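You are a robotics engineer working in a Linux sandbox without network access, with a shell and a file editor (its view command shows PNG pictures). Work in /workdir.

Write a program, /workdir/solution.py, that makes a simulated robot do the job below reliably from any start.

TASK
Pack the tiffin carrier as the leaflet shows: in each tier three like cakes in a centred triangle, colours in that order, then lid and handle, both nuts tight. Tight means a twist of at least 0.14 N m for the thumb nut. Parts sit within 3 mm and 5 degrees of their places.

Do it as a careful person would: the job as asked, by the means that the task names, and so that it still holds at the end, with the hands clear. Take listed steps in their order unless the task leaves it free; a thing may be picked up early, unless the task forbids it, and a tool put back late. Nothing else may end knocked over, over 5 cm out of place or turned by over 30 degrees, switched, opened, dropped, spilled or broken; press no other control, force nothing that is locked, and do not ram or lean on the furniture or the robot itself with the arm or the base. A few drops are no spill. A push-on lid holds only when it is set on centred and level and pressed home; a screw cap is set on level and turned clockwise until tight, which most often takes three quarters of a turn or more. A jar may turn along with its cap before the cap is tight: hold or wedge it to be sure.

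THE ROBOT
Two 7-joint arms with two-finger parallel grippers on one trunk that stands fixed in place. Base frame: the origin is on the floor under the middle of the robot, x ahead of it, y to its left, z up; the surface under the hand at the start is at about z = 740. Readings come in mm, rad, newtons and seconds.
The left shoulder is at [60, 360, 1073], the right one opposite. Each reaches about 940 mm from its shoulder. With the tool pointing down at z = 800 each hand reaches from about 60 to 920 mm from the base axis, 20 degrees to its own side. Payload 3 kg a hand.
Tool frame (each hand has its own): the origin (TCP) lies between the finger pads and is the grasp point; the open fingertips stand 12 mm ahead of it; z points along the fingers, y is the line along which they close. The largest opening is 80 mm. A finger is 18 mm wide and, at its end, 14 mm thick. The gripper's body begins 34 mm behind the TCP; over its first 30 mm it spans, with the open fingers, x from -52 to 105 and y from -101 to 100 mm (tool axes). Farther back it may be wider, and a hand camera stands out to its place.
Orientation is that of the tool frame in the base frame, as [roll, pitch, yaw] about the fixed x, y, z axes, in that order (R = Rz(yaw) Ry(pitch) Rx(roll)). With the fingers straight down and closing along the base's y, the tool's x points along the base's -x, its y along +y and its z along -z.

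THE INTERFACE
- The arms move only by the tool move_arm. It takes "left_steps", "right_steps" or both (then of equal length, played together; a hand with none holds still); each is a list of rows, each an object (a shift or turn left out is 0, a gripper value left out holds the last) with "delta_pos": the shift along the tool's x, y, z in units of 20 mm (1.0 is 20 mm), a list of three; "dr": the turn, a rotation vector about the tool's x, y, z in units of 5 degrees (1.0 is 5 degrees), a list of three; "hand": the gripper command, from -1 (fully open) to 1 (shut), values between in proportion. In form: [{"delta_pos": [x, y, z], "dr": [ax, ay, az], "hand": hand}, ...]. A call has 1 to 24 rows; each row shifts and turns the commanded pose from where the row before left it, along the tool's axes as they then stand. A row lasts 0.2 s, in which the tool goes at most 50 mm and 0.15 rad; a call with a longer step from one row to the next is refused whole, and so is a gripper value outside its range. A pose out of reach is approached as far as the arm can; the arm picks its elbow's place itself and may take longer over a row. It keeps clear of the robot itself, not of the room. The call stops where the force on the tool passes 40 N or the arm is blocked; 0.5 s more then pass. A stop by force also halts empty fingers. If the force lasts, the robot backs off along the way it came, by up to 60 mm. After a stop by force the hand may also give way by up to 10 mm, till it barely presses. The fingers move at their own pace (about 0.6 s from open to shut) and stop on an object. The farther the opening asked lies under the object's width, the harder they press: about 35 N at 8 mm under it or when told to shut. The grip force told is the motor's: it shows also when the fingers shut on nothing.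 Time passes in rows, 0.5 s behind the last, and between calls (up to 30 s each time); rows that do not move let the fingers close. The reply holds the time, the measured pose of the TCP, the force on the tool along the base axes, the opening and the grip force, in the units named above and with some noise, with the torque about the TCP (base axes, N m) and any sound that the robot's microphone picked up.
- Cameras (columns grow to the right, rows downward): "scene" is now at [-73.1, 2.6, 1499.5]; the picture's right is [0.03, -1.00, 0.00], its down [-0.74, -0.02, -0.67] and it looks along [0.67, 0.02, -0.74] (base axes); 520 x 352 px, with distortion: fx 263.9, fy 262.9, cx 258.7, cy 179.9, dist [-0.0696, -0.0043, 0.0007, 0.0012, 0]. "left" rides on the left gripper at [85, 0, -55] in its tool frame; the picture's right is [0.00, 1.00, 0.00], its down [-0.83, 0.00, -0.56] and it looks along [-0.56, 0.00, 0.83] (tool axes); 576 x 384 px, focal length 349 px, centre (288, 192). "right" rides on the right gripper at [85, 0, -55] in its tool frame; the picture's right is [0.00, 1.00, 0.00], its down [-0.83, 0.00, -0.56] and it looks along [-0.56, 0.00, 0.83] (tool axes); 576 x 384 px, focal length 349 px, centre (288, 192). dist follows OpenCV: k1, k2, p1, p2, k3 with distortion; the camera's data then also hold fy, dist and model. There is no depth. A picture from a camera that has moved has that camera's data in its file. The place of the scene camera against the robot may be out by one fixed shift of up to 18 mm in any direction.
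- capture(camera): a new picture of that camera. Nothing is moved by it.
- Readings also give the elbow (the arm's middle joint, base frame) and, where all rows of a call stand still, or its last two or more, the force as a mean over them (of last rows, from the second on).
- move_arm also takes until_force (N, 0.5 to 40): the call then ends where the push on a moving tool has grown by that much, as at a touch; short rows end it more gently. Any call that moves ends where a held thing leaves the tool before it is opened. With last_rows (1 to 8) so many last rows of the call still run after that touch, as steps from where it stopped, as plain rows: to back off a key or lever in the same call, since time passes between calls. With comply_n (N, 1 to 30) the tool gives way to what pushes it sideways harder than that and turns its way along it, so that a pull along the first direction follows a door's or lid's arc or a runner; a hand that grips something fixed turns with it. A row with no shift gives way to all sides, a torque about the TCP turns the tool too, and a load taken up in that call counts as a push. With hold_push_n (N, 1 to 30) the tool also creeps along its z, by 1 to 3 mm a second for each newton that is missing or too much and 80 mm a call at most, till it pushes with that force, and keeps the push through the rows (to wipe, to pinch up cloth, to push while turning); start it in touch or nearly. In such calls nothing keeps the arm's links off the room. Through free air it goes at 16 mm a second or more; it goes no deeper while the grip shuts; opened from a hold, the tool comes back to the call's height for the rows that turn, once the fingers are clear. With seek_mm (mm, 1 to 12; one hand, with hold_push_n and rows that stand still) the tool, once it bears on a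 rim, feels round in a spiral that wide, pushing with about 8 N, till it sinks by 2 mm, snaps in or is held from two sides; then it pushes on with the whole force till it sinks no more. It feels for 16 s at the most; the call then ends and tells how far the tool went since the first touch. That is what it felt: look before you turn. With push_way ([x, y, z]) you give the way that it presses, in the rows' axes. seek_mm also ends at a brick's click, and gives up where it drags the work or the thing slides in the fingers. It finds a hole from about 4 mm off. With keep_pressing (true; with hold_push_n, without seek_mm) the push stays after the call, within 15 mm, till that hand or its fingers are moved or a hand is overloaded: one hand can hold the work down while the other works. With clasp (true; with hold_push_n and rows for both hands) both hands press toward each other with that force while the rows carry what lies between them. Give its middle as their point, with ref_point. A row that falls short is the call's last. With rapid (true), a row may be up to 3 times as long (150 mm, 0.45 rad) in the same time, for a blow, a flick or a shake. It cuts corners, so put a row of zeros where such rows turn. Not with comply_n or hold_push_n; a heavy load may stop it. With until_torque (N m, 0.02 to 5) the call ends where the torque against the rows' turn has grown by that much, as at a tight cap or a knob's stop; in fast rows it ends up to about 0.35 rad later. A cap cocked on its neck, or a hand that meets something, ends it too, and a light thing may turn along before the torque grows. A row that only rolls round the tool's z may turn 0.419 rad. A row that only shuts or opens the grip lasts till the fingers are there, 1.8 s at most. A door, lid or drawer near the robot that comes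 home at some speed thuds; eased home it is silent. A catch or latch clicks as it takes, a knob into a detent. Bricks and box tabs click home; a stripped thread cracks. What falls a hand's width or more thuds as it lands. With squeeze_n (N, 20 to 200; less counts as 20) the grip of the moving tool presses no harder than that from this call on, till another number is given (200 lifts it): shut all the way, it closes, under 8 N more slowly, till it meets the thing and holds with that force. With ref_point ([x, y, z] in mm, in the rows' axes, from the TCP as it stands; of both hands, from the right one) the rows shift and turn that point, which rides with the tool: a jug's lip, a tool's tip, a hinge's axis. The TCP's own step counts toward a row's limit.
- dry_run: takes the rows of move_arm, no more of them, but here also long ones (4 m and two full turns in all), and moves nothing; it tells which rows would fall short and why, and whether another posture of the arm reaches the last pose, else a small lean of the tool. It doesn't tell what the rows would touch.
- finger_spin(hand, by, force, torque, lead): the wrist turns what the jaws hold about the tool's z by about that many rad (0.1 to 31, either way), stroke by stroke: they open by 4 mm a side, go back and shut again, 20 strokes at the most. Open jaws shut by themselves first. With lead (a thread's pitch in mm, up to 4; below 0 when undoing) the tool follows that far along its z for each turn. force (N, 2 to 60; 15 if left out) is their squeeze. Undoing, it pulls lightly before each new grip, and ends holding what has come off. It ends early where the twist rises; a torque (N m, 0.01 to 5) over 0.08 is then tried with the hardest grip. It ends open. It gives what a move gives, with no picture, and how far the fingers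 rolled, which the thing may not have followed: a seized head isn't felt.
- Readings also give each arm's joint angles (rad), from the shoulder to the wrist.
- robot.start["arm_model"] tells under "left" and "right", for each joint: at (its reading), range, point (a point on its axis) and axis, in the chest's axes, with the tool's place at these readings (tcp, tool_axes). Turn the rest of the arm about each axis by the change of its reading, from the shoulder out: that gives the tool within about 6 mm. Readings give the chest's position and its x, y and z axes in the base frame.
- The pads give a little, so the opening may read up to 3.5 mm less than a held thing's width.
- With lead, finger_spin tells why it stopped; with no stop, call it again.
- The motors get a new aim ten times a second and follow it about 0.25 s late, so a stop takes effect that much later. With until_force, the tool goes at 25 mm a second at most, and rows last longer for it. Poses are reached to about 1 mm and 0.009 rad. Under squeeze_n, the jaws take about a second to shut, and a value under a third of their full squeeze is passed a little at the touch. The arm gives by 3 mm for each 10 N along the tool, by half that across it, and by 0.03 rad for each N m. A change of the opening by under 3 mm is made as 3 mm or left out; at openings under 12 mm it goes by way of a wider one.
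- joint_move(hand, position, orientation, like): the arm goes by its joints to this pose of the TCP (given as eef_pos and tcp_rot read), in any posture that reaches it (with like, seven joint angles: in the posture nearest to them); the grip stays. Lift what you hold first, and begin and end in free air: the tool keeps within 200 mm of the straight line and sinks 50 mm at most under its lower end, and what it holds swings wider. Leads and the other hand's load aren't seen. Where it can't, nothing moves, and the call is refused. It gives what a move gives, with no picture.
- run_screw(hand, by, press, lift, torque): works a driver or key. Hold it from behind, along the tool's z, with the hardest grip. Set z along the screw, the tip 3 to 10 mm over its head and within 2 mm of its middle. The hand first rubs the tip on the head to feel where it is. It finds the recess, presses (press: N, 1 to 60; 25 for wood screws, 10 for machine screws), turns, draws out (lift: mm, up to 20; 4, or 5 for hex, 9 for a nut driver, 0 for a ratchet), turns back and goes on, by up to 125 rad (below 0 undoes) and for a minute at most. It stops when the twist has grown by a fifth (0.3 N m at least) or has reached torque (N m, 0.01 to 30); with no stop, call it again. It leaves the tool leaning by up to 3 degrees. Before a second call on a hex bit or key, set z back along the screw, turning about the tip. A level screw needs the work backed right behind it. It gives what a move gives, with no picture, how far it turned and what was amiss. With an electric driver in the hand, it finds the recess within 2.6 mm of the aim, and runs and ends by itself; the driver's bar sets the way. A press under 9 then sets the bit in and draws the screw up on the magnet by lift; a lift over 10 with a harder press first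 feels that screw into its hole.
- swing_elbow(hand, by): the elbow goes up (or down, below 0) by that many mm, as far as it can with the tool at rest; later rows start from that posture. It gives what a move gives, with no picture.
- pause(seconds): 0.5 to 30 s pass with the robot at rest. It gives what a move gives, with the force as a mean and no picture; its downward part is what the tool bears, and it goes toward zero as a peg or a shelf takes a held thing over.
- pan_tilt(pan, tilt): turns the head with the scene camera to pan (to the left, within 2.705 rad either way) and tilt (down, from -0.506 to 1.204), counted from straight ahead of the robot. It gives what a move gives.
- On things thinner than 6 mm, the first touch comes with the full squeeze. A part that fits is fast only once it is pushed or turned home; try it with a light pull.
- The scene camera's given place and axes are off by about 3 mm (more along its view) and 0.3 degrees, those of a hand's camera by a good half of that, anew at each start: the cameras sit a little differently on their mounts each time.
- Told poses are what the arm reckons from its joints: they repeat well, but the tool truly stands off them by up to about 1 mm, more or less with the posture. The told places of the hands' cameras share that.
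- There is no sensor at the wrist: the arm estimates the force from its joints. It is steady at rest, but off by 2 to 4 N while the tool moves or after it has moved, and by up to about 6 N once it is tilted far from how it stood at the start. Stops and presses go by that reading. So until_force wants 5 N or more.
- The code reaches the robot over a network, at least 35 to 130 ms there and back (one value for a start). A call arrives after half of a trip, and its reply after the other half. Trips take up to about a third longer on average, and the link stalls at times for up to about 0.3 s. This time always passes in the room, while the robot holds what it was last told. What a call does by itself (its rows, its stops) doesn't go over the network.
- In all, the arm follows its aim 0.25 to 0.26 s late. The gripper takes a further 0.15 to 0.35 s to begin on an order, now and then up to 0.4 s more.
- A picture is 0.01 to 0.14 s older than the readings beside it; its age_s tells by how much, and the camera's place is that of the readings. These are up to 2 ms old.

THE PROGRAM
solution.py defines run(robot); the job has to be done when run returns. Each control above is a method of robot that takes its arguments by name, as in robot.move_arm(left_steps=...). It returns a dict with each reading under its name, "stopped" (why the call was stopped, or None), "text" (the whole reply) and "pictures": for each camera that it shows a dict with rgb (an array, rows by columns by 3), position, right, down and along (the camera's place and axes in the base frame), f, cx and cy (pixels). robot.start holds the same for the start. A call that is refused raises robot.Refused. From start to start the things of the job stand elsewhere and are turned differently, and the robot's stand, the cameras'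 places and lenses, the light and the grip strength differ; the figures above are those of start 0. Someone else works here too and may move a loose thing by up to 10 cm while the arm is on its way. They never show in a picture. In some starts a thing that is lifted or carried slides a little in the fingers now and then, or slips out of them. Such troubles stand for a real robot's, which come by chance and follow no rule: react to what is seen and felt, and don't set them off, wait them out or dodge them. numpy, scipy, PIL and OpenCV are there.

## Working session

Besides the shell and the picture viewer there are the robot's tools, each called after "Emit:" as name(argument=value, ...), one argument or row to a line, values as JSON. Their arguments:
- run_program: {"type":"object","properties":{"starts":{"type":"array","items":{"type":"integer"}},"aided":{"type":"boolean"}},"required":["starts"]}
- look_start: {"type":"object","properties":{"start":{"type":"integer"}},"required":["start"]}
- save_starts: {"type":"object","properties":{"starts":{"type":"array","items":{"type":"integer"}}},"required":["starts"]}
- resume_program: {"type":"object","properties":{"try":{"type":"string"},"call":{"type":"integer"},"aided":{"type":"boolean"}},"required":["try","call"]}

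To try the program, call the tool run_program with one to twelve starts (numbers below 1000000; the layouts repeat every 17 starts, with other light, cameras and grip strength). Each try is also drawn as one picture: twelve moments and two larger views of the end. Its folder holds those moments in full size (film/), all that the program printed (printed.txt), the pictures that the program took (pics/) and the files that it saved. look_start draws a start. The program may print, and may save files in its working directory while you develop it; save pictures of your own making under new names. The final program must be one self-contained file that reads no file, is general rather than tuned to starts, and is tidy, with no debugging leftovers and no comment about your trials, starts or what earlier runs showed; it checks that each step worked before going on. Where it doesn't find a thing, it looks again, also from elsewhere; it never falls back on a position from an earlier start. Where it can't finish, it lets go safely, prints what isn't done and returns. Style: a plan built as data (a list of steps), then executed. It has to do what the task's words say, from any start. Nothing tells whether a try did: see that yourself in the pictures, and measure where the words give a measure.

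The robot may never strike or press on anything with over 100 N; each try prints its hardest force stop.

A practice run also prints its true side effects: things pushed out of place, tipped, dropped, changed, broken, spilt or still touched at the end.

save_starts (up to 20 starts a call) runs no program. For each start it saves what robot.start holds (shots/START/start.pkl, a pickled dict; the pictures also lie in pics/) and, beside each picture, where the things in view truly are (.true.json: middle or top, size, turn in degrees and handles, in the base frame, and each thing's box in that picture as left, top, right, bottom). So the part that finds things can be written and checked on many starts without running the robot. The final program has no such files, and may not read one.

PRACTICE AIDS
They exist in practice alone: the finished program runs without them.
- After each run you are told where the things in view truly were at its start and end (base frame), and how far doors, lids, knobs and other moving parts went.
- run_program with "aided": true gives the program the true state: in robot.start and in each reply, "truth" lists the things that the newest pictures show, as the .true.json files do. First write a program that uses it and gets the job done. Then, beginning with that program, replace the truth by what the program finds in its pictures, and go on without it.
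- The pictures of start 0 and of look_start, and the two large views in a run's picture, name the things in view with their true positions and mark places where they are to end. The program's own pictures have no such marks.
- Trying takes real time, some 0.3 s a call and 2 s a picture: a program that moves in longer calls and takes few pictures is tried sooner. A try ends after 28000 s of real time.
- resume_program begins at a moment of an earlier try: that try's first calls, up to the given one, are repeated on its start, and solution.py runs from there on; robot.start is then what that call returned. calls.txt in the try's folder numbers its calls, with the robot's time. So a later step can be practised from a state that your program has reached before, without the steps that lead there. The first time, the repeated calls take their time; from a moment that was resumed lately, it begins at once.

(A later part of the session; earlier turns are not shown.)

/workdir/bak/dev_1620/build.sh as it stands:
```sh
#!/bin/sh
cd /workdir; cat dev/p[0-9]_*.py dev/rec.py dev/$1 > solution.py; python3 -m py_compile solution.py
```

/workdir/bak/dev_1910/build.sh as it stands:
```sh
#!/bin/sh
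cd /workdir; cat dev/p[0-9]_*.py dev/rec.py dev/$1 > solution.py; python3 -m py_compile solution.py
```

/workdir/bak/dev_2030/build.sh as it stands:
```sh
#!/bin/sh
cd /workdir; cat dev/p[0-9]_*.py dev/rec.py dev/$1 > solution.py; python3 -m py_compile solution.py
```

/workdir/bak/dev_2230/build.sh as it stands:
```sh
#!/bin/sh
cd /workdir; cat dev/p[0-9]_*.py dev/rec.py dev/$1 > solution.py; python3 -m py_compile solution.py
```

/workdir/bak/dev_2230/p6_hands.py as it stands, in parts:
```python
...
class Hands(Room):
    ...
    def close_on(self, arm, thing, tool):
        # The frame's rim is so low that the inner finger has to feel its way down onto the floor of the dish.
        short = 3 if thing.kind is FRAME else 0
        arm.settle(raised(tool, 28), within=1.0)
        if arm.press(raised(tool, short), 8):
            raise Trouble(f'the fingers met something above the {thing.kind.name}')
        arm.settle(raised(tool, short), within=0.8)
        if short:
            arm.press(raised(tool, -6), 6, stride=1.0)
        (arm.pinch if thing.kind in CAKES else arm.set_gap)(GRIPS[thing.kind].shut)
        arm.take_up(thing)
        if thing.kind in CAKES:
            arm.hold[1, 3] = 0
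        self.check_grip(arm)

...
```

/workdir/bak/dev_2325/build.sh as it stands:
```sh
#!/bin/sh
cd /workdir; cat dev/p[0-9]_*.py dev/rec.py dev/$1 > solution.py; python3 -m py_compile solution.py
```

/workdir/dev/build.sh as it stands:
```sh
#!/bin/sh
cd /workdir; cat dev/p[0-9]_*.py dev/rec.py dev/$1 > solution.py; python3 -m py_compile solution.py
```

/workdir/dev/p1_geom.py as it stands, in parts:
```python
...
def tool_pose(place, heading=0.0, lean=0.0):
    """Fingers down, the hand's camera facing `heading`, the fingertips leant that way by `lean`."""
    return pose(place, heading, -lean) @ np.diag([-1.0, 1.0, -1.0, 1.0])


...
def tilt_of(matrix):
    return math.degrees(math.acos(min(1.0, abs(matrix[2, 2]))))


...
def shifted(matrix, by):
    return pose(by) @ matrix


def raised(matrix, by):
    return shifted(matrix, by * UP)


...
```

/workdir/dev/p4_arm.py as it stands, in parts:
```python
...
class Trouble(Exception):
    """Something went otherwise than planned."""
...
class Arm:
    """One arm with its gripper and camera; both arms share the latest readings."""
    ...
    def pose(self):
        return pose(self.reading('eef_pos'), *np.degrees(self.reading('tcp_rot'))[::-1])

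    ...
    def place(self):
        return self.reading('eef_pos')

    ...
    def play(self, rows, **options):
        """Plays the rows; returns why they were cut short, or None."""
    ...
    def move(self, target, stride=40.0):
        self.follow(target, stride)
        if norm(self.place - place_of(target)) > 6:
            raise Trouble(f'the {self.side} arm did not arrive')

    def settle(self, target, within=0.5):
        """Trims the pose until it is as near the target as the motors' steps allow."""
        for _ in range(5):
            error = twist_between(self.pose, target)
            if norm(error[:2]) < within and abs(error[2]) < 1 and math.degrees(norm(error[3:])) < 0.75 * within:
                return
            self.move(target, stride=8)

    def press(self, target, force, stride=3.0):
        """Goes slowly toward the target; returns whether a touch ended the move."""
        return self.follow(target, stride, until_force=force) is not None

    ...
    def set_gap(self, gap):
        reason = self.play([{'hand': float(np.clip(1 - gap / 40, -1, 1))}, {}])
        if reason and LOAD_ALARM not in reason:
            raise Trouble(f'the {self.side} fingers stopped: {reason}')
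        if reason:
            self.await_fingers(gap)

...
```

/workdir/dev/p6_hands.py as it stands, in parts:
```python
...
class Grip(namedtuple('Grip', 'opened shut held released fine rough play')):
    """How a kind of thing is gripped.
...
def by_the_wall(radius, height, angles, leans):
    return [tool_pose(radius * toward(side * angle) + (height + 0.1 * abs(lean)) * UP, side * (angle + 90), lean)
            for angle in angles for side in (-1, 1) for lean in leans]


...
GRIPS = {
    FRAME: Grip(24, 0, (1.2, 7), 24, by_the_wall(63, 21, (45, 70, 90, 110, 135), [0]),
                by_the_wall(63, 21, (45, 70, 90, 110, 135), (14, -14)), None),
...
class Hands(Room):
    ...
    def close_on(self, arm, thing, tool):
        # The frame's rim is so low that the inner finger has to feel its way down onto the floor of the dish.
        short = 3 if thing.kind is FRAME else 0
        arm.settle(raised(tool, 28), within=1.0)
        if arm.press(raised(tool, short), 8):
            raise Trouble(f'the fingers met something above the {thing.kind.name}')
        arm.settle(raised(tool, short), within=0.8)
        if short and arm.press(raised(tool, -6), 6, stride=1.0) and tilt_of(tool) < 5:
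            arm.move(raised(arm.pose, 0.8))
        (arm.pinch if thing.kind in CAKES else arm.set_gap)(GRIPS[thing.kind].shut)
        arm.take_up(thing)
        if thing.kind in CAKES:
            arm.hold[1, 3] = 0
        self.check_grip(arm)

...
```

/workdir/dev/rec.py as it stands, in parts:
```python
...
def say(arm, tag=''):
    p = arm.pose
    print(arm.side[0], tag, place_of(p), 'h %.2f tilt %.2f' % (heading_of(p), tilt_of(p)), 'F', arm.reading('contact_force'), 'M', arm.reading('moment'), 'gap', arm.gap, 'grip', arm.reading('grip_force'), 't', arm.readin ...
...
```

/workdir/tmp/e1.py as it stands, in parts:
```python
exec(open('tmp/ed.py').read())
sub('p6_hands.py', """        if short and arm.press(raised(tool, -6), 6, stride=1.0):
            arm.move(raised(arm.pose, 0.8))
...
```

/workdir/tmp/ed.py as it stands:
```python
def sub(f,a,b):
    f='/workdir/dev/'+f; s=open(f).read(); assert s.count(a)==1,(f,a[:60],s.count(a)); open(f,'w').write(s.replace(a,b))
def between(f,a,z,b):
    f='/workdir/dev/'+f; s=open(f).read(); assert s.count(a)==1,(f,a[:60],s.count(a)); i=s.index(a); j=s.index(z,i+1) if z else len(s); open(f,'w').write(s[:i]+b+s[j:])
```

```bash
cd /workdir; ls runs/068_start134; grep -n -B3 -A2 "40 N" runs/068_start134/calls.txt | cut -c1-700; grep -h -A1 "'until_force': 6}" runs/068_start1*/log.txt runs/067_start1*/log.txt | grep -A1 -E "gap 2[34]\.[0-9] grip 0" | grep -v "^--" | sed -E 's/<(left|right) joints.*//' | cut -c1-175 | head -70
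```

```text
calls.txt
film
film.png
log.txt
notes.txt
pics
printed.txt
shots.pkl
solution.py
[25] 209.0 r move_arm n10  {'until_force': 6} -> [613.5  -7.1 760.7] h -269.9 t 0.3 F [ 1.1 -0.3  1.6] M [0.19 0.2  0.26] gap 23.9 grip 0.1 stopped in row 7 (right hand): the 
[25] 210.0 r move_arm n2   -> [613.6  -7.1 761.9] h -269.8 t 0.3 F [ 0.4 -0.5  0.7] M [0.22 0.16 0.18] gap 23.9 grip 0.1  
[19] 110.8 l move_arm n11  {'until_force': 6} -> [630.8 179.9 761.3] h 20.1 t 13.8 F [ 1.1  0.3 -1.1] M [-0.07  0.12  0.  ] gap 24.1 grip 0.1 stopped in row 9 (left hand): the
[19] 112.4 l move_arm n2 [0.0]  -> [631.1 180.8 761.4] h 20.3 t 13.8 F [0.6 0.3 1. ] M [0.2  0.11 0.07] gap 4.2 grip 26.5  
[19] 105.2 r move_arm n10  {'until_force': 6} -> [660.7  -4.  760.3] h -215.5 t 0.3 F [ 1.  -1.   1.1] M [ 0.03 -0.02  0.  ] gap 23.7 grip 0.1 stopped in row 8 (right hand): t
[19] 106.1 r move_arm n2   -> [660.6  -4.  761.2] h -215.5 t 0.3 F [ 0.8 -0.8  1. ] M [0.04 0.01 0.  ] gap 23.7 grip 0.1  
[19] 106.4 r move_arm n10  {'until_force': 6} -> [681.9 -40.1 762.2] h -205.1 t 14.3 F [-0.6  0.6  1.2] M [-0.19 -0.21  0.06] gap 24.0 grip 0.2 stopped in row 5 (right hand): 
[19] 107.8 r move_arm n2 [0.0]  -> [682.1 -40.6 762.2] h -205.1 t 14.3 F [ 0.6 -1.4 -0.4] M [-0.14 -0.05 -0.01] gap 3.9 grip 44.2  
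[22] 163.8 l move_arm n10  {'until_force': 6} -> [612.5 161.3 760.2] h -108.0 t 0.2 F [ 0.  -0.9 -0.3] M [-0.09  0.01  0.07] gap 23.7 grip 0.0 stopped in row 9 (left hand): th
[22] 164.8 l move_arm n2   -> [612.3 161.5 761. ] h -108.0 t 0.2 F [ 0.4 -0.6 -0.8] M [0.03 0.01 0.1 ] gap 23.7 grip 0.1  
[34] 351.3 l move_arm n10  {'until_force': 6} -> [634.2 196.1 759.7] h -65.0 t 0.2 F [-0.2 -0.1  0.2] M [-0.05  0.06 -0.05] gap 23.9 grip 0.0 stopped in row 8 (left hand): the
[34] 352.4 l move_arm n2   -> [634.2 196.  759.7] h -65.0 t 0.2 F [-0.7 -0.1 -0.4] M [-0.17 -0.08  0.08] gap 23.9 grip 0.0 stopped in row 2 (left hand): the force on the tool 
[44] 410.0 l move_arm n11  {'until_force': 6} -> [633.7 195.6 760.3] h -65.0 t 0.1 F [0.2 0.9 0.3] M [-0.15  0.02  0.03] gap 23.7 grip 0.0 stopped in row 9 (left hand): the fo
[44] 410.9 l move_arm n2   -> [633.4 195.6 760.8] h -65.0 t 0.1 F [0.1 1.  0. ] M [-0.19 -0.1  -0.04] gap 23.7 grip 0.1  
[22] 145.4 l move_arm n10  {'until_force': 6} -> [697.   64.7 762.6] h -117.3 t 13.7 F [ 0.1 -1.4  0.9] M [ 0.2  -0.03  0.11] gap 23.8 grip 0.0 stopped in row 7 (left hand): t
[22] 146.8 l move_arm n2 [0.0]  -> [697.1  65.  762.6] h -117.4 t 14.2 F [-0.3 -1.4  0.2] M [ 0.24 -0.03  0.3 ] gap 2.9 grip 40.0  
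[22] 144.5 l move_arm n11  {'until_force': 6} -> [728.3 187.3 762. ] h 21.6 t 13.6 F [-1.1  0.8  3.2] M [-0.2  -0.28 -0.12] gap 24.2 grip 0.1 stopped in row 7 (left hand): the
[22] 145.9 l move_arm n2 [0.0]  -> [728.5 187.5 762. ] h 21.7 t 13.6 F [0.2 0.3 1.7] M [-0.02 -0.14 -0.01] gap 4.0 grip 26.8  
[30] 181.3 l move_arm n10  {'until_force': 6} -> [662.8  65.1 760. ] h -111.2 t 0.0 F [ 1.3 -1.5 -1. ] M [ 0.17 -0.13 -0.08] gap 23.8 grip 0.6 stopped in row 8 (left hand): th
[30] 182.2 l move_arm n2   -> [662.5  65.  761.3] h -111.1 t 0.0 F [ 0.5 -1.4 -2.2] M [ 0.23 -0.21 -0.07] gap 23.8 grip 0.0  
[22] 152.4 r move_arm n11  {'until_force': 6} -> [677.4  -0.4 760. ] h 89.9 t 0.0 F [-1.6 -0.6  0.2] M [ 0.11 -0.18  0.15] gap 23.6 grip 0.1 stopped in row 10 (right hand): th
[22] 153.3 r move_arm n2   -> [677.5  -0.3 760.2] h 89.9 t 0.1 F [-0.6 -0.5 -0.3] M [ 0.11 -0.07  0.21] gap 23.6 grip 0.0 stopped in row 2 (right hand): the force on the tool 
[32] 216.6 l move_arm n11  {'until_force': 6} -> [676.4   0.6 760.9] h -90.2 t 0.4 F [-1.2  0.6  0.1] M [ 0.08 -0.15 -0.14] gap 24.0 grip 0.1 stopped in row 8 (left hand): the
[32] 217.7 l move_arm n2   -> [676.7   0.7 762. ] h -90.2 t 0.4 F [-1.  -0.3 -0.2] M [ 0.17 -0.12 -0.14] gap 24.0 grip 0.0  
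[22] 165.1 l move_arm n10  {'until_force': 6} -> [609.3 142.4 760.7] h -87.8 t 0.2 F [1.4 1.2 3.2] M [-0.17  0.06  0.  ] gap 24.5 grip 0.0 stopped in row 7 (left hand): the fo
[22] 166.1 l move_arm n2   -> [609.2 142.4 761.3] h -87.8 t 0.2 F [0.6 0.8 1.5] M [-0.14 -0.04 -0.01] gap 24.5 grip 0.1  
[34] 359.3 l move_arm n10  {'until_force': 6} -> [635.9 197.  760.8] h -63.1 t 0.1 F [2.  0.2 0.9] M [-0.1   0.18 -0.1 ] gap 24.0 grip 0.0 stopped in row 8 (left hand): the fo
[34] 360.3 l move_arm n2   -> [635.5 196.9 760.8] h -63.1 t 0.1 F [-1.   0.7  1.1] M [-0.17 -0.13 -0.08] gap 24.0 grip 0.0  
[19] 108.7 r move_arm n10  {'until_force': 6} -> [578.9 -76.9 759.8] h -251.3 t 0.2 F [-0.8 -0.9  4. ] M [ 0.06 -0.04  0.17] gap 24.3 grip 0.1 stopped in row 8 (right hand): t
[19] 109.8 r move_arm n2   -> [578.9 -77.1 760.9] h -251.4 t 0.2 F [ 0.  -0.3  0.6] M [ 0.05 -0.03  0.16] gap 24.3 grip 0.1  
[22] 146.8 l move_arm n10  {'until_force': 6} -> [696.2  62.2 761.8] h -117.1 t 14.3 F [-1.3  1.3  2.1] M [-0.27 -0.23 -0.06] gap 24.1 grip 0.0 stopped in row 9 (left hand): t
[22] 147.8 l move_arm n2   -> [695.8  62.5 763. ] h -117.1 t 14.3 F [-0.7  1.5  1.1] M [-0.2  -0.09 -0.03] gap 24.1 grip 0.1  
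[22] 139.4 l move_arm n10  {'until_force': 6} -> [728.4 188.2 762.1] h 21.6 t 13.9 F [-0.4 -0.3 -0.2] M [ 0.08 -0.05  0.01] gap 23.8 grip 0.1 stopped in row 8 (left hand): the
[22] 140.4 l move_arm n2   -> [728.3 188.1 763.4] h 21.6 t 13.9 F [-0.2 -0.5 -0.6] M [ 0.13  0.   -0.04] gap 23.8 grip 0.1  
[32] 200.2 l move_arm n10  {'until_force': 6} -> [719.6 190.3 762.3] h 20.5 t 13.6 F [ 0.5 -0.7 -0.1] M [ 0.25  0.04 -0.1 ] gap 24.4 grip 0.2 stopped in row 8 (left hand): the
[32] 201.2 l move_arm n2   -> [719.5 190.  763.4] h 20.5 t 13.6 F [-0.1 -0.5 -1.3] M [ 0.18 -0.02 -0.07] gap 24.4 grip 0.1  
[42] 262.8 l move_arm n11  {'until_force': 6} -> [680.2 192.2 762.1] h 18.2 t 13.8 F [-0.5  0.2  0.4] M [ 0.02 -0.13 -0.02] gap 23.8 grip 0.1 stopped in row 7 (left hand): the
[42] 263.7 l move_arm n2   -> [680.  192.1 763.5] h 18.2 t 13.8 F [-1.   0.1 -0.2] M [ 0.08 -0.16 -0.04] gap 23.8 grip 0.1  
[52] 338.2 l move_arm n10  {'until_force': 6} -> [660.8  81.2 762.4] h -151.4 t 14.1 F [-0.8  0.   0.2] M [ 0.12 -0.09 -0.03] gap 24.4 grip 0.0 stopped in row 7 (left hand): t
[52] 339.1 l move_arm n2   -> [660.3  82.2 763.1] h -151.3 t 14.1 F [-1.  -0.8 -1. ] M [ 0.11 -0.13 -0.05] gap 24.4 grip 0.0  
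[30] 195.3 l move_arm n11  {'until_force': 6} -> [663.3  63.5 760.8] h -111.2 t 0.1 F [-0.6  0.7  1.8] M [ 0.1  -0.01 -0.05] gap 24.4 grip 0.1 stopped in row 9 (left hand): th
[30] 196.3 l move_arm n2   -> [663.4  63.5 762.1] h -111.2 t 0.1 F [-0.2 -0.3  0.4] M [ 0.12  0.13 -0.09] gap 24.4 grip 0.0  
[22] 155.3 r move_arm n11  {'until_force': 6} -> [678.1   1.1 760.6] h 89.9 t 0.2 F [0.  0.9 0. ] M [-0.06 -0.13  0.08] gap 24.4 grip 0.0 stopped in row 8 (right hand): the fo
[22] 156.3 r move_arm n2   -> [678.1   1.2 761.5] h 89.9 t 0.1 F [-0.1  0.3 -0.3] M [ 0.03 -0.11  0.12] gap 24.4 grip 0.1  
[19] 104.1 r move_arm n10  {'until_force': 6} -> [544.6  14.6 760.1] h -246.3 t 0.1 F [-0.3  1.8  0.1] M [-0.09  0.17 -0.2 ] gap 23.8 grip 0.0 stopped in row 7 (right hand): t
[19] 105.1 r move_arm n2   -> [544.5  14.4 761.2] h -246.3 t 0.1 F [ 0.   1.9 -0.1] M [ 0.    0.23 -0.23] gap 23.8 grip 0.1  
[19] 110.8 r move_arm n11  {'until_force': 6} -> [618.1  14.4 760.3] h -237.4 t 0.1 F [-1.5  0.  -0.3] M [ 0.09 -0.16  0.1 ] gap 24.1 grip 0.0 stopped in row 7 (right hand): t
[19] 111.8 r move_arm n2   -> [618.2  14.3 761.3] h -237.4 t 0.1 F [-1.2 -0.5 -0.5] M [ 0.13 -0.1   0.13] gap 24.1 grip 0.0  
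[22] 154.9 r move_arm n10  {'until_force': 6} -> [615.1 -11.5 760.5] h 89.7 t 0.3 F [-0.2 -0.9  0.7] M [0.16 0.11 0.17] gap 24.2 grip 0.0 stopped in row 7 (right hand): the fo
[22] 155.9 r move_arm n2   -> [614.3 -11.6 761.5] h 89.7 t 0.3 F [-0.1 -1.5 -0.1] M [ 0.25  0.05 -0.02] gap 24.2 grip 0.1  
[19] 141.3 l move_arm n10  {'until_force': 6} -> [702.3 112.1 760.5] h -108.1 t 0.2 F [ 2.  -0.4 -1.2] M [0.07 0.03 0.11] gap 24.2 grip 0.2 stopped in row 8 (left hand): the f
[19] 142.3 l move_arm n2   -> [701.5 111.8 761.5] h -108.1 t 0.2 F [ 1.8  0.3 -1.5] M [ 0.05  0.05 -0.04] gap 24.0 grip 0.1  
[27] 286.2 l move_arm n10  {'until_force': 6} -> [751.1  47.1 760.2] h -150.1 t 0.0 F [ 0.7 -0.8 -3. ] M [ 0.15  0.02 -0.1 ] gap 24.0 grip 0.1 stopped in row 9 (left hand): th
[27] 287.2 l move_arm n2   -> [750.7  48.1 760.2] h -150.1 t 0.0 F [ 1.3  0.8 -3.5] M [-0.07  0.06 -0.1 ] gap 24.0 grip 0.0  
[30] 351.4 l move_arm n10  {'until_force': 6} -> [713.3 132.8 760.6] h -127.4 t 0.4 F [ 0.6  0.1 -0.1] M [-0.1  -0.01 -0.09] gap 23.5 grip 0.0 stopped in row 8 (left hand): th
[30] 352.5 l move_arm n2   -> [713.3 133.  761.5] h -127.4 t 0.4 F [ 0.7 -1.2 -0.5] M [ 0.08  0.08 -0.09] gap 23.5 grip 0.1  
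[45] 557.8 l move_arm n10  {'until_force': 6} -> [783.8 107.3 760.5] h -39.1 t 0.1 F [1.1 0.  1.1] M [ 0.11 -0.03  0.14] gap 23.5 grip 0.0 stopped in row 7 (left hand): the fo
[45] 558.9 l move_arm n2   -> [783.6 107.5 761. ] h -39.0 t 0.1 F [ 2.6 -0.3 -2.3] M [0.   0.2  0.05] gap 23.5 grip 0.1  
```

```bash
cd /workdir; sed -n 70,80p runs/068_start134/calls.txt | cut -c1-200; cat > dev/x_touch.py <<'EOF'
def run(robot):
    readings = dict(robot.start)
    readings.setdefault('pictures', {})
    readings['pictures'] = {s: robot.capture(camera=s)['pictures'][s] for s in ('left', 'right')}
    readings.setdefault('chest position', [0, 0, 1073])
    arm = min((Arm(robot, s, readings) for s in ('left', 'right')), key=lambda a: a.place[2])
    tool = arm.pose.copy(); tool[2, 3] = 761
    say(arm, 'start')
    res = {}
    for k in range(100):
        v = 'ABCD'[k % 4]
        try:
            arm.move(raised(tool, 12), stride=8)
            arm.settle(raised(tool, 3), within=0.8)
            if v == 'A':
                arm.press(raised(tool, -6), 6, stride=1.0); z = arm.place[2]
                arm.move(raised(arm.pose, 0.8))
            elif v == 'B':
                rows = arm.rows(raised(tool, -6), 1.0)[:-1] + [{'delta_pos': [0, 0, -1.0 / 20]}, {}]
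                r = arm.play(rows, until_force=6, last_rows=2); z = 0
                if k < 4: print(r)
                if r and 'limit' in r: raise Trouble(r)
            elif v == 'C':
                arm.press(raised(tool, -6), 6, stride=1.0); z = arm.place[2]
                there = raised(arm.pose, 0.8)
                arm.move(raised(there, 3)); arm.move(there)
            else:
                arm.settle(raised(tool, 0.3), within=0.8); z = 0
            res.setdefault(v, []).append((round(z, 1), round(arm.place[2], 1)))
        except Trouble as t:
            res.setdefault(v, []).append('STOP'); print(k, v, str(t)[:140])
    for v in res: print(v, ' '.join(str(x if x == 'STOP' else '%.1f/%.1f' % (x[0] and x[0] - 760, x[1] - 760)) for x in res[v]))
EOF
sh dev/build.sh x_touch.py
```

```text
70 142.3 s move_arm
71 143.6 s move_arm
72 145.2 s move_arm
73 145.5 s capture
74 147.1 s move_arm
75 149.7 s move_arm
76 152.4 s move_arm
77 153.3 s move_arm
78 155.1 s move_arm
79 159.2 s move_arm
80 160.3 s move_arm
```

Emit:
resume_program(
  try="runs/068_start134",
  call=75,
)

```text
start 134: the program ran to its end; ended at 730 s after 402 calls; force stops 8, the hardest at 40 N; side effects: none; picture: runs/069_start134/film.png
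truly, at the start (base frame, mm): tiffin frame middle [740.0, 0.0, 830.0], turned -90.0 degrees; tiffin tier middle [823.0, 195.0, 763.0], turned 165.0 degrees; ang ku cake middle [860.0, -105.0, 751.0], turned 153.0 degrees; ang ku cake middle [544.0, -36.0, 751.0], turned -144.0 degrees; ang ku cake middle [529.0, -129.0, 751.0], turned -88.0 degrees; tiffin tier middle [838.0, -274.0, 763.0], turned -98.0 degrees; pandan cup cake middle [772.0, -140.0, 751.0], turned 100.0 degrees; pandan cup cake middle [590.0, -449.0, 756.0], turned -21.0 degrees; pandan cup cake middle [708.0, -458.0, 754.0], turned -119.0 degrees; tiffin tier middle [713.0, 437.0, 763.0], turned -42.0 degrees; apam cake middle [661.0, -163.0, 759.0], turned -55.0 degrees; apam cake middle [518.0, -194.0, 753.0], turned 67.0 degrees; apam cake middle [657.0, -282.0, 759.0], turned 88.0 degrees; tiffin lid middle [604.0, 230.0, 755.0], turned -91.0 degrees; tiffin handle middle [624.0, 51.0, 762.0], turned -77.0 degrees; thumb nut middle [874.0, 340.0, 747.0], turned -157.0 degrees
truly, at the end (base frame, mm): tiffin frame middle [740.0, 1.0, 830.0], turned -90.0 degrees; tiffin tier middle [823.0, 195.0, 763.0], turned 165.0 degrees; ang ku cake middle [544.0, -36.0, 751.0], turned -144.0 degrees; ang ku cake middle [529.0, -129.0, 751.0], turned -88.0 degrees; tiffin tier middle [838.0, -274.0, 763.0], turned -98.0 degrees; pandan cup cake middle [772.0, -140.0, 751.0], turned 100.0 degrees; pandan cup cake middle [590.0, -449.0, 756.0], turned -21.0 degrees; pandan cup cake middle [708.0, -458.0, 754.0], turned -119.0 degrees; tiffin tier middle [713.0, 437.0, 763.0], turned -42.0 degrees; apam cake middle [661.0, -163.0, 759.0], turned -55.0 degrees; apam cake middle [518.0, -194.0, 753.0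], turned 67.0 degrees; apam cake middle [657.0, -282.0, 759.0], turned 88.0 degrees; tiffin lid middle [604.0, 230.0, 755.0], turned -91.0 degrees; tiffin handle middle [639.0, 338.0, 762.0], turned 148.0 degrees; thumb nut middle [874.0, 340.0, 747.0], turned -157.0 degrees; kuih board middle [634.0, -280.0, 743.0], turned -91.0 degrees
r start [676.9  -0.1 764.1] h -269.61 tilt 0.03 F [-2.7 -0.4  0.2] M [ 0.   -0.19  0.16] gap 23.6 grip 0.1 t 149.7 
None
8 A the right arm stopped short: stopped in row 1 (right hand): the force on the tool passed its limit at 40 N (the readings are from after the 
22 C the right arm stopped short: stopped in row 2 (right hand): the force on the tool passed its limit at 40 N (the readings are from after the 
53 B stopped in row 6 (right hand): the force on the tool passed its limit at 40 N (the readings are from after the stop); the commanded pose is 
73 B stopped in row 11 (right hand): the force on the tool passed its limit at 40 N (the readings are from after the stop); the commanded pose is
94 C the right arm stopped short: stopped in row 2 (right hand): the force on the tool passed its limit at 40 N (the readings are from after the 
A 0.2/1.2 0.0/1.1 STOP 0.2/1.2 0.0/0.1 0.0/1.1 0.0/1.1 0.8/1.2 -0.1/1.2 0.1/1.1 0.3/1.1 0.1/1.2 0.2/1.1 0.4/0.0 0.2/1.2 0.2/1.0 0.2/1.2 0.1/0.1 0.0/0.1 0.0/0.8 0.2/0.9 0.1/1.1 0.2/1.4 0.1/0.6 0.1/1.4
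B 0.0/1.2 0.0/1.1 0.0/0.9 0.0/0.9 0.0/1.2 0.0/1.2 0.0/1.3 0.0/0.9 0.0/0.8 0.0/1.0 0.0/1.2 0.0/1.0 0.0/1.2 STOP 0.0/1.6 0.0/1.0 0.0/1.2 0.0/0.1 STOP 0.0/1.0 0.0/1.3 0.0/1.2 0.0/1.2 0.0/1.2 0.0/1.0
C 0.1/0.7 0.1/0.1 0.2/0.0 -0.2/1.8 0.0/1.7 STOP 0.2/1.3 0.1/0.4 0.1/2.1 0.2/1.3 0.1/1.0 0.2/0.3 0.0/1.3 0.1/0.8 0.1/1.4 0.0/0.9 0.0/1.3 0.1/1.3 0.2/1.5 0.1/1.3 0.2/1.1 0.2/1.0 0.3/0.1 STOP 0.1/0.6
D 0.0/1.3 0.0/1.3 0.0/1.8 0.0/1.3 0.0/1.1 0.0/1.5 0.0/1.1 0.0/1.6 0.0/1.1 0.0/0.8 0.0/0.9 0.0/1.7 0.0/1.3 0.0/1.5 0.0/1.3 0.0/1.7 0.0/1.2 0.0/2.0 0.0/1.8 0.0/1.2 0.0/1.4 0.0/1.5 0.0/1.8 0.0/1.5 0.0/1.0
```

```bash
cd /workdir; cat > tmp/e2.py <<'EOF'
exec(open('tmp/ed.py').read())
sub('p6_hands.py', """        # The frame's rim is so low that the inner finger has to feel its way down onto the floor of the dish.
""", """        # The frame's rim is so low that the inner finger has to creep down as far as the floor of the dish.
""")
sub('p6_hands.py', """        if short and arm.press(raised(tool, -6), 6, stride=1.0) and tilt_of(tool) < 5:
            arm.move(raised(arm.pose, 0.8))
""", """        if short:
            arm.press(raised(tool, -0.1 * tilt_of(tool)), 6, stride=1.0)
""")
EOF
python3 tmp/e2.py; cat > dev/x_touch.py <<'EOF'
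def run(robot):
    readings = dict(robot.start)
    readings['pictures'] = {s: robot.capture(camera=s)['pictures'][s] for s in ('left', 'right')}
    readings.setdefault('chest position', [0, 0, 1073])
    arm = min((Arm(robot, s, readings) for s in ('left', 'right')), key=lambda a: a.place[2])
    tool = tool_pose((677, 0, 761), 90)
    out = []
    for k in range(30):
        try:
            arm.move(raised(tool, 12), stride=8)
            arm.settle(raised(tool, 3), within=0.8)
            t = arm.press(tool, 6, stride=1.0); z = arm.place[2]
            arm.set_gap(0); g = arm.gap
            there = shifted(tool, (-30 if k % 2 == 0 else 30, 0, 0)); there[2, 3] = z
            arm.move(there, stride=8); g2 = arm.gap
            arm.set_gap(24); tool = there; tool[2, 3] = 761
            out.append('%s%.1f %.1f/%.1f' % ('T' * t, z - 760, g, g2))
        except Trouble as t:
            out.append('STOP'); print(k, str(t)[:140]); arm.set_gap(24)
    print(' | '.join(out))
EOF
sh dev/build.sh x_touch.py
```

```text
(no output)
```

Emit:
resume_program(
  try="runs/068_start134",
  call=75,
)

```text
start 134: the program ran to its end; ended at 420 s after 188 calls; force stops 1, the hardest at 40 N; side effects: none; picture: runs/070_start134/film.png
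truly, at the start (base frame, mm): tiffin frame middle [740.0, 0.0, 830.0], turned -90.0 degrees; tiffin tier middle [823.0, 195.0, 763.0], turned 165.0 degrees; ang ku cake middle [860.0, -105.0, 751.0], turned 153.0 degrees; ang ku cake middle [544.0, -36.0, 751.0], turned -144.0 degrees; ang ku cake middle [529.0, -129.0, 751.0], turned -88.0 degrees; tiffin tier middle [838.0, -274.0, 763.0], turned -98.0 degrees; pandan cup cake middle [772.0, -140.0, 751.0], turned 100.0 degrees; pandan cup cake middle [590.0, -449.0, 756.0], turned -21.0 degrees; pandan cup cake middle [708.0, -458.0, 754.0], turned -119.0 degrees; tiffin tier middle [713.0, 437.0, 763.0], turned -42.0 degrees; apam cake middle [661.0, -163.0, 759.0], turned -55.0 degrees; apam cake middle [518.0, -194.0, 753.0], turned 67.0 degrees; apam cake middle [657.0, -282.0, 759.0], turned 88.0 degrees; tiffin lid middle [604.0, 230.0, 755.0], turned -91.0 degrees; tiffin handle middle [624.0, 51.0, 762.0], turned -77.0 degrees; thumb nut middle [874.0, 340.0, 747.0], turned -157.0 degrees
truly, at the end (base frame, mm): tiffin frame middle [711.0, -2.0, 830.0], turned -82.0 degrees; tiffin tier middle [823.0, 195.0, 763.0], turned 165.0 degrees; ang ku cake middle [544.0, -36.0, 751.0], turned -144.0 degrees; ang ku cake middle [529.0, -129.0, 751.0], turned -88.0 degrees; tiffin tier middle [838.0, -274.0, 763.0], turned -98.0 degrees; pandan cup cake middle [772.0, -140.0, 751.0], turned 100.0 degrees; pandan cup cake middle [590.0, -449.0, 756.0], turned -21.0 degrees; pandan cup cake middle [708.0, -458.0, 754.0], turned -119.0 degrees; tiffin tier middle [713.0, 437.0, 763.0], turned -42.0 degrees; apam cake middle [661.0, -163.0, 759.0], turned -55.0 degrees; apam cake middle [518.0, -194.0,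 753.0], turned 67.0 degrees; apam cake middle [657.0, -282.0, 759.0], turned 88.0 degrees; tiffin lid middle [604.0, 230.0, 755.0], turned -91.0 degrees; tiffin handle middle [639.0, 338.0, 762.0], turned 148.0 degrees; thumb nut middle [874.0, 340.0, 747.0], turned -157.0 degrees; kuih board middle [634.0, -280.0, 743.0], turned -91.0 degrees
14 the right fingers stopped: stopped in row 1 (right hand): the force on the tool passed its limit at 40 N (the readings are from after the st
1.4 4.2/4.2 | 0.7 4.2/4.2 | 0.7 4.2/4.2 | 0.8 4.2/4.2 | 1.1 4.0/4.0 | 0.8 4.0/4.0 | 1.2 4.0/4.0 | 0.7 4.2/4.2 | 1.2 4.0/4.0 | 0.9 4.0/4.2 | 1.1 4.0/4.0 | 0.2 4.0/4.0 | 1.1 4.2/4.2 | 0.5 4.2/4.2 | STOP | T4.9 0.0/0.0 | 0.9 0.0/0.0 | 0.4 0.0/0.0 | 1.5 0.0/0.0 | 1.2 0.0/0.0 | 0.8 0.0/0.0 | 0.7 0.0/0.0 | 1.1 0.0/0.0 | 1.0 0.0/0.0 | 1.4 0.0/0.0 | 1.5 0.0/0.0 | 1.3 0.0/0.0 | 1.2 0.0/0.0 | 1.4 0.0/0.0 | 0.5 0.0/0.0
```

```bash
cd /workdir; cat > tmp/e3.py <<'EOF'
exec(open('tmp/ed.py').read())
sub('p6_hands.py', "FRAME: Grip(24, 0, (1.2, 7), 24, by_the_wall(63, 21, (45, 70, 90, 110, 135), [0]),", "FRAME: Grip(24, 0, (1.2, 7), 24, by_the_wall(63, 21.4, (45, 70, 90, 110, 135), [0]),")
EOF
python3 tmp/e3.py; grep -n "fill\|staging\|TROUBLE\|carrier" runs/068_start130/notes.txt | sed -n 1,40p | cut -c1-220; awk 'length > 120 {print FILENAME": "FNR": "$0}' dev/p*.py | grep -v DEV
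```

```text
13:[30] 199s l fill gap 80.0 grip 0.0 Fz -0.7 green tier
16:[32] 221s l carrier gap 80.0 grip 0.1 Fz -3.1 frame [639.9  -57.67 740.69] yaw -91.4  tilt 0.1 sup 0.96/1032
24:[35] 250s l carrier gap 2.6 grip 36.4 Fz -3.1 frame [639.73 -57.81 740.46] yaw -91.4  tilt 0.1 sup 0.96/122
32:[38] 288s l carrier gap 79.9 grip 0.1 Fz 1.0 frame [639.63 -57.   740.14] yaw -91.4  tilt 0.1 sup 0.94/504
34:[38] 288s l fill gap 79.9 grip 0.1 Fz 1.0 green tier
37:[38] 288s l fill gap 79.9 grip 0.1 Fz 1.0 red cake
47:[41] 325s l carrier gap 79.9 grip 0.2 Fz -0.4 frame [639.26 -57.27 740.29] yaw -91.9  tilt 0.2 sup 0.87/202
52:[42] 329s l carrier gap 79.9 grip 0.0 Fz 0.3 frame [639.01 -57.2  740.42] yaw -91.7  tilt 0.1 sup 0.71/83
55:[44] 355s l carrier gap 79.9 grip 0.1 Fz 0.0 frame [638.96 -57.31 740.4 ] yaw -91.3  tilt 0.1 sup 0.95/466
58:[44] 355s l fill gap 79.9 grip 0.1 Fz 0.0 red cake
68:[47] 391s l carrier gap 79.9 grip 0.0 Fz -1.0 frame [638.93 -56.99 740.44] yaw -91.3  tilt 0.1 sup 0.86/75
73:[48] 395s l carrier gap 79.9 grip 0.1 Fz -1.2 frame [638.93 -56.99 740.44] yaw -91.3  tilt 0.1 sup 0.00/0
76:[50] 418s l carrier gap 79.9 grip 0.0 Fz 1.2 frame [638.76 -57.48 740.45] yaw -91.3  tilt 0.2 sup 0.93/465
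80:[50] 418s l fill gap 79.9 grip 0.0 Fz 1.2 red cake
83:[50] 418s l staging gap 79.9 grip 0.0 Fz 1.2 red cake [ 446.05 -287.59  741.85] yaw -0.0  tilt 0.0 sup 1.00/140
95:[57] 511s l carrier gap 34.5 grip 1.3 Fz 0.4 frame [639.82 -57.19 740.07] yaw -91.2  tilt 0.1 sup 0.84/284
100:[58] 515s l carrier gap 34.5 grip 0.9 Fz -2.3 frame [639.63 -57.26 739.44] yaw -91.3 in hand [-16.84  -0.94  90.48] tilt 0.1 sup 0.77/129
103:[60] 544s l carrier gap 80.0 grip 0.0 Fz -1.5 frame [639.58 -57.19 739.84] yaw -91.5  tilt 0.1 sup 0.91/490
108:[60] 544s l fill gap 80.0 grip 0.0 Fz -1.5 red cake
111:TROUBLE 544.1 no arm can pack the red cake
112:[72] 594s l carrier gap 80.0 grip 0.1 Fz -1.4 frame [638.73 -56.99 740.12] yaw -91.3  tilt 0.1 sup 0.94/471
114:[74] 601s l carrier gap 80.0 grip 0.0 Fz -0.8 frame [638.71 -57.47 740.17] yaw -91.3  tilt 0.1 sup 0.93/458
119:[74] 601s l fill gap 80.0 grip 0.0 Fz -0.8 red cake
122:[74] 601s l fill gap 80.0 grip 0.0 Fz -0.8 pink tier
125:[76] 608s l carrier gap 80.0 grip 0.0 Fz -1.6 frame [638.77 -57.59 740.2 ] yaw -91.3  tilt 0.2 sup 0.92/459
134:[79] 632s l carrier gap 80.0 grip 0.2 Fz -0.4 frame [639.35 -57.84 740.19] yaw -91.7  tilt 0.1 sup 0.90/95
143:[82] 662s l carrier gap 80.0 grip 0.1 Fz -0.3 frame [638.91 -57.33 740.14] yaw -91.5  tilt 0.1 sup 0.87/398
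145:[82] 662s l fill gap 80.0 grip 0.1 Fz -0.3 pink tier
148:[82] 662s l fill gap 80.0 grip 0.1 Fz -0.3 green cake
158:[85] 699s l carrier gap 80.0 grip 0.1 Fz 0.4 frame [639.05 -57.53 740.25] yaw -91.6  tilt 0.2 sup 0.91/180
163:[86] 702s l carrier gap 80.0 grip 0.1 Fz 1.1 frame [638.93 -57.33 740.31] yaw -91.7  tilt 0.2 sup 0.79/103
166:[88] 719s l carrier gap 80.0 grip 0.0 Fz 0.1 frame [638.84 -57.4  740.26] yaw -91.4  tilt 0.2 sup 0.89/405
169:[88] 719s l fill gap 80.0 grip 0.0 Fz 0.1 green cake
179:[91] 754s l carrier gap 80.0 grip 0.0 Fz -0.2 frame [639.03 -57.48 740.26] yaw -91.5  tilt 0.1 sup 0.80/33
184:[92] 758s l carrier gap 80.0 grip 0.0 Fz 0.0 frame [639.03 -57.48 740.26] yaw -91.5  tilt 0.1 sup 0.00/0
187:[94] 776s l carrier gap 80.0 grip 0.1 Fz 0.3 frame [638.58 -57.27 740.1 ] yaw -91.5  tilt 0.2 sup 0.88/403
191:[94] 776s l fill gap 80.0 grip 0.1 Fz 0.3 green cake
201:[97] 803s l carrier gap 80.0 grip 0.0 Fz -0.4 frame [638.61 -57.32 740.07] yaw -91.4  tilt 0.2 sup 0.96/216
206:[98] 806s l carrier gap 80.0 grip 0.0 Fz -0.2 frame [638.88 -57.48 740.07] yaw -91.4  tilt 0.2 sup 0.91/31
209:[100] 825s l carrier gap 80.0 grip 0.1 Fz -0.8 frame [638.91 -57.32 740.14] yaw -91.4  tilt 0.2 sup 0.89/403
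dev/p2_parts.py: 240:              box((-32, 32), (0, 92), (-160, -88)), box((-39, 39), (0, 55), (-160, -95)), drum(26, (-145, -103), (-45, 45)),
dev/p3_fit.py: 161:         slides = np.vstack([slides[best], np.repeat(slides[best], 30, 0) + chance.normal(0, blur / 40, (600, 6)) * freedom])
dev/p4_arm.py: 107:         return [nudged(start, share * swing) @ nudged(np.eye(4), share * tip) for share in np.arange(1, count + 1) / count]
dev/p4_arm.py: 130:             reason = reply['stopped'] or next((key for key in reply if 'out of reach' in key or 'leant on' in key), None)
dev/p4_arm.py: 164:         self.call('joint_move', hand=self.side, position=self.place.tolist(), orientation=self.reading('tcp_rot').tolist(), like=ELBOW_UP)
dev/p6_hands.py: 27:     return [tool_pose((height + min(2.5, 0.1 * abs(lean))) * UP - 0.1 * lean * toward(heading), heading, lean) for lean in leans]
dev/p6_hands.py: 47:     HANDLE: Grip(80, 0, (69, 77), 80, from_above(27, (0, 14, -14), 90), from_above(27, FAR_LEANS, 90), (6, 0.5, 14, 0, 15, 0)),
dev/p6_hands.py: 49:                         [tool_pose((0, 27, 16), heading, lean) for heading in (-90, 90) for lean in (0, 14, -14, -30)], None),
dev/p6_hands.py: 83:                 yield Stance(awkward + stretch + abs(arm.wrist_turn(tool)) / 30 + max(0, -arm.sign * tool[1, 3]) / 50, tool)
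dev/p6_hands.py: 91:         return [thing for thing in self.others(*self.packed, *ignored) if thing.kind in GRIPS and thing.kind is not FRAME]
dev/p6_hands.py: 386:             if np.abs(np.diff([arm.wrist_turn(tool) for tool in tools])).max() > 90 or min(map(arm.ease, tools)) < 2 * margin:
dev/p6_hands.py: 395:         """The best goal for the frame and the things on its track; strain(goal) and drawback(goal, those things) add to the cost."""
dev/p6_hands.py: 399:         margins = {thing: min(foot.query(track_of(frame.pose, frame.pose))[0].min() - 1, 30 if thing in yielding else 14)
dev/p6_hands.py: 408:             blockers = [thing for thing, foot in feet.items() if foot.query(track, distance_upper_bound=30)[0].min() < margins[thing]]
dev/p6_hands.py: 469:             thing = min(hemmed_in(slide.aim, slide.blockers), key=lambda thing: not lanes_past[thing](frame.skin), default=None)
dev/p6_hands.py: 473:             siding = self.plan_slide(lanes_past, lambda _: 0, lambda goal, _: 0 if lane_past(carried(goal, FRAME.skin)) else np.inf)
dev/p7_pack.py: 31:             self.calibrate(arm, min(big, key=lambda thing: level_distance(thing.place, arm.shoulder) + 50 * self.whim()))
dev/p7_pack.py: 108:         freedom = {**dict.fromkeys(parts, NUDGED), **{thing: CAKE_SET if thing.kind in CAKES else JUST_SET for thing in fresh}}
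dev/p7_pack.py: 298:                            key=lambda way: min(way[0].ease(stroke_start(way[1] - turn)) for turn in (0, STROKE / 2, STROKE)))
```

```bash
cd /workdir; cat tmp/t64.py; sed -n 83,111p runs/068_start130/notes.txt | cut -c1-200; grep "^\[5[6-8]\]" runs/068_start130/log.txt | sed -E 's/<(left|right) joints.*//' | cut -c1-170 | tail -22
```

```text
exec(open('/workdir/dev/lab.py').read())
import re
for run in sys.argv[1:]:
    N=open(run+'/notes.txt').read(); print(run)
    for m in re.finditer(r'\[(\d+)\] \S+ . fill .* (\w+ cake)\n\s+(\[.*\])',N):
        P=np.array(eval(m[3]))
        if len(P)>=1: print('  ',m[1],m[2],[tuple(min(((p-s)[:2] for s in TRIANGLE),key=norm).round(1).tolist()) for p in P])
[50] 418s l staging gap 79.9 grip 0.0 Fz 1.2 red cake [ 446.05 -287.59  741.85] yaw -0.0  tilt 0.0 sup 1.00/140
[53] 440s l under gap 51.9 grip 0.1 Fz -1.2 red cake [ 448.32 -286.33  741.86] yaw -0.0 in hand [ 0.53 -0.39 68.94] tilt 0.0 sup 1.00/140
        red cake [ 447.38 -286.17  743.05] yaw -0.0 in hand [ 0.52 -1.34 67.75] tilt 0.0 sup 1.00/65
[53] 453s l taken gap 36.1 grip 0.7 Fz -1.0 red cake [ 447.56 -285.71  742.67] yaw -0.0 in hand [-0.27  0.08 19.13] tilt 0.0 sup 1.00/140
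        28.17
[56] 485s l under gap 52.0 grip 0.0 Fz -1.3 red cake [721.14 200.16 740.  ] yaw -0.0 in hand [ 8.08 -0.33 69.03] tilt 0.0 sup 1.00/140
        red cake [720.51 200.16 740.16] yaw 0.0 in hand [ 8.36 -0.87 68.84] tilt 0.0 sup 1.00/72
[56] 503s l taken gap 34.5 grip 1.4 Fz 0.6 red cake [720.8  200.07 740.  ] yaw 0.0 in hand [ 1.24 -0.27 19.19] tilt 0.0 sup 1.00/140
        31.30
[57] 511s l sight gap 34.5 grip 1.3 Fz 0.4 red cake [664.49 -59.44 937.8 ] yaw -121.5 in hand [ 1.24  0.   19.19] tilt 0.0 sup 1.00/140
        red cake [664.49 -59.44 936.53] yaw -121.5 in hand [ 1.39  0.01 20.45] tilt 0.0 sup 0.87/48
        red cake [664.3  -59.43 936.44] yaw -121.5 in hand [ 1.21  0.   20.57] tilt 0.0 sup 0.85/47
[57] 511s l carrier gap 34.5 grip 1.3 Fz 0.4 frame [639.82 -57.19 740.07] yaw -91.2  tilt 0.1 sup 0.84/284
        green tier [639.99 -58.27 747.71] yaw -91.6  tilt 0.0 sup 0.98/380
[58] 515s l sight gap 34.5 grip 0.9 Fz -2.3 red cake [666.19 -59.25 806.73] yaw -121.9 in hand [ 1.39  0.01 20.45] tilt 0.0 sup 1.00/140
        red cake [666.2  -59.25 807.05] yaw -121.9 in hand [ 1.35  0.01 20.14] tilt 0.0 sup 0.91/50
        red cake [666.22 -59.26 807.07] yaw -121.9 in hand [ 1.38  0.01 20.12] tilt 0.0 sup 0.91/50
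[58] 515s l carrier gap 34.5 grip 0.9 Fz -2.3 frame [639.63 -57.26 739.44] yaw -91.3 in hand [-16.84  -0.94  90.48] tilt 0.1 sup 0.77/129
        green tier [639.63 -58.32 747.91] yaw -91.7 in hand [-17.83   0.12  82.07] tilt 0.1 sup 0.94/313
[58] 518s l seated gap 34.5 grip 1.6 Fz -1.7 [ 0.17 25.87 10.06]
[60] 544s l carrier gap 80.0 grip 0.0 Fz -1.5 frame [639.58 -57.19 739.84] yaw -91.5  tilt 0.1 sup 0.91/490
        green tier [639.62 -58.21 747.67] yaw -91.7  tilt 0.1 sup 0.98/730
        red cake [626.92 -80.25 755.91] yaw -91.6  tilt 0.0 sup 1.00/144
        red cake [627.13 -35.24 755.91] yaw -91.6  tilt 0.0 sup 1.00/138
        red cake [667.6  -60.04 755.91] yaw -91.7  tilt 0.0 sup 1.00/138
[60] 544s l fill gap 80.0 grip 0.0 Fz -1.5 red cake
        [[22.4, -12.1, 8.2], [-22.6, -13.2, 8.2], [1.0, 28.0, 8.2]]
        1
TROUBLE 544.1 no arm can pack the red cake
[56] 496.2 l pause n0  {'seconds': 0.6} -> [720.5 201.2 759.2] h -60.3 t 7.0 F [2.4 0.3 0.6] M [0.06 0.18 0.06] gap 35.2 grip 0.5 
[56] 497.5 l move_arm n2 [43.6]  -> [720.5 201.2 759.2] h -60.3 t 7.0 F [2.4 0.4 0.5] M [0.03 0.18 0.07] gap 43.2 grip 0.0  
[56] 498.7 l move_arm n2 [37.3]  -> [720.5 201.2 759.2] h -60.3 t 7.0 F [2.5 0.3 0.4] M [0.06 0.19 0.07] gap 37.2 grip 0.1  
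[56] 499.7 l move_arm n2 [35.0]  -> [720.5 201.2 759.2] h -60.3 t 7.0 F [2.3 0.3 0.5] M [0.07 0.17 0.08] gap 34.4 grip 1.0  
[56] 500.9 l pause n0  {'seconds': 0.6} -> [720.5 201.2 759.2] h -60.3 t 7.0 F [2.4 0.2 0.6] M [0.07 0.18 0.08] gap 34.5 grip 0.9 
[56] 502.0 l pause n0  {'seconds': 0.6} -> [720.5 201.2 759.2] h -60.3 t 7.0 F [2.3 0.3 0.6] M [0.07 0.18 0.09] gap 34.5 grip 1.4 
[56] 503.2 l pause n0  {'seconds': 0.6} -> [720.5 201.2 759.2] h -60.3 t 7.0 F [2.3 0.3 0.6] M [0.07 0.19 0.08] gap 34.5 grip 1.4 
[56] 504.6 l move_arm n4   -> [719.6 201.4 784.4] h -60.3 t 7.0 F [ 1.8 -0.2 -0.5] M [ 0.01  0.04 -0.05] gap 34.5 grip 1.1  
[56] 506.5 l move_arm n6   -> [719.8 201.  891.3] h -60.2 t 7.1 F [-0.5 -2.1 -1.2] M [ 0.27 -0.05  0.04] gap 34.5 grip 1.4  
[56] 510.7 l move_arm n18   -> [665.6 -59.5 957. ] h -181.8 t 7.0 F [ 1.3 -4.1  0.4] M [ 0.55  0.12 -0.21] gap 34.5 grip 1.3  
[57] 512.4 l move_arm n3   -> [667.6 -58.6 944.9] h -181.7 t 7.0 F [ 2.2 -0.8 -1. ] M [0.23 0.14 0.13] gap 34.5 grip 1.6  
[57] 514.7 l move_arm n9   -> [667.3 -59.3 827.2] h -182.2 t 7.0 F [ 0.6 -1.8 -2.3] M [0.04 0.13 0.09] gap 34.5 grip 0.9  
[58] 517.0 l move_arm n7   -> [666.8 -58.9 784.1] h -182.2 t 7.0 F [ 0.1 -1.7 -0.4] M [0.11 0.03 0.09] gap 34.5 grip 1.0  
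[58] 518.0 l move_arm n2   -> [666.6 -59.3 778.1] h -181.7 t 7.0 F [ 1.5 -2.4 -1.7] M [ 0.2   0.09 -0.04] gap 34.5 grip 1.6  
[58] 519.2 l move_arm n2 [41.0]  -> [666.6 -59.3 778.2] h -181.7 t 7.0 F [ 1.6 -2.5 -1.5] M [ 0.22  0.1  -0.04] gap 40.5 grip 0.1  
[58] 520.7 l move_arm n5   -> [666.8 -59.6 823.4] h -181.7 t 7.0 F [-0.7 -1.3  0.2] M [ 0.31 -0.1  -0.06] gap 40.5 grip 0.2  
[58] 522.2 l move_arm n4   -> [666.1 -59.7 943.1] h -181.7 t 7.0 F [ 1.8 -1.1  0. ] M [ 0.31  0.11 -0.02] gap 40.5 grip 0.2  
[58] 525.5 l move_arm n14   -> [ 549.8  252.7 1034.1] h -83.8 t 3.2 F [ 1.2 -0.8 -1.5] M [ 0.14  0.13 -0.04] gap 40.5 grip 0.0  
[58] 528.7 l move_arm n13   -> [ 450.2  520.4 1111.5] h 0.2 t 0.2 F [ 1.6 -2.7 -0.4] M [0.44 0.16 0.09] gap 40.5 grip 0.0  
[58] 532.9 l move_arm n17   -> [628.2 -54.8 974.1] h -25.9 t 14.2 F [ 0.8 -0.3  0. ] M [-0.2   0.22 -0.1 ] gap 40.5 grip 0.0  
[58] 533.9 l move_arm n2   -> [629.8 -53.7 976. ] h -25.9 t 14.2 F [ 0.7 -2.2 -1. ] M [ 0.13  0.25 -0.02] gap 40.5 grip 0.1  
[58] 535.3 l move_arm n2 [80.0]  -> [629.8 -53.7 976. ] h -25.9 t 14.2 F [ 0.7 -2.2 -0.8] M [ 0.14  0.25 -0.02] gap 80.0 grip 0.1  
```

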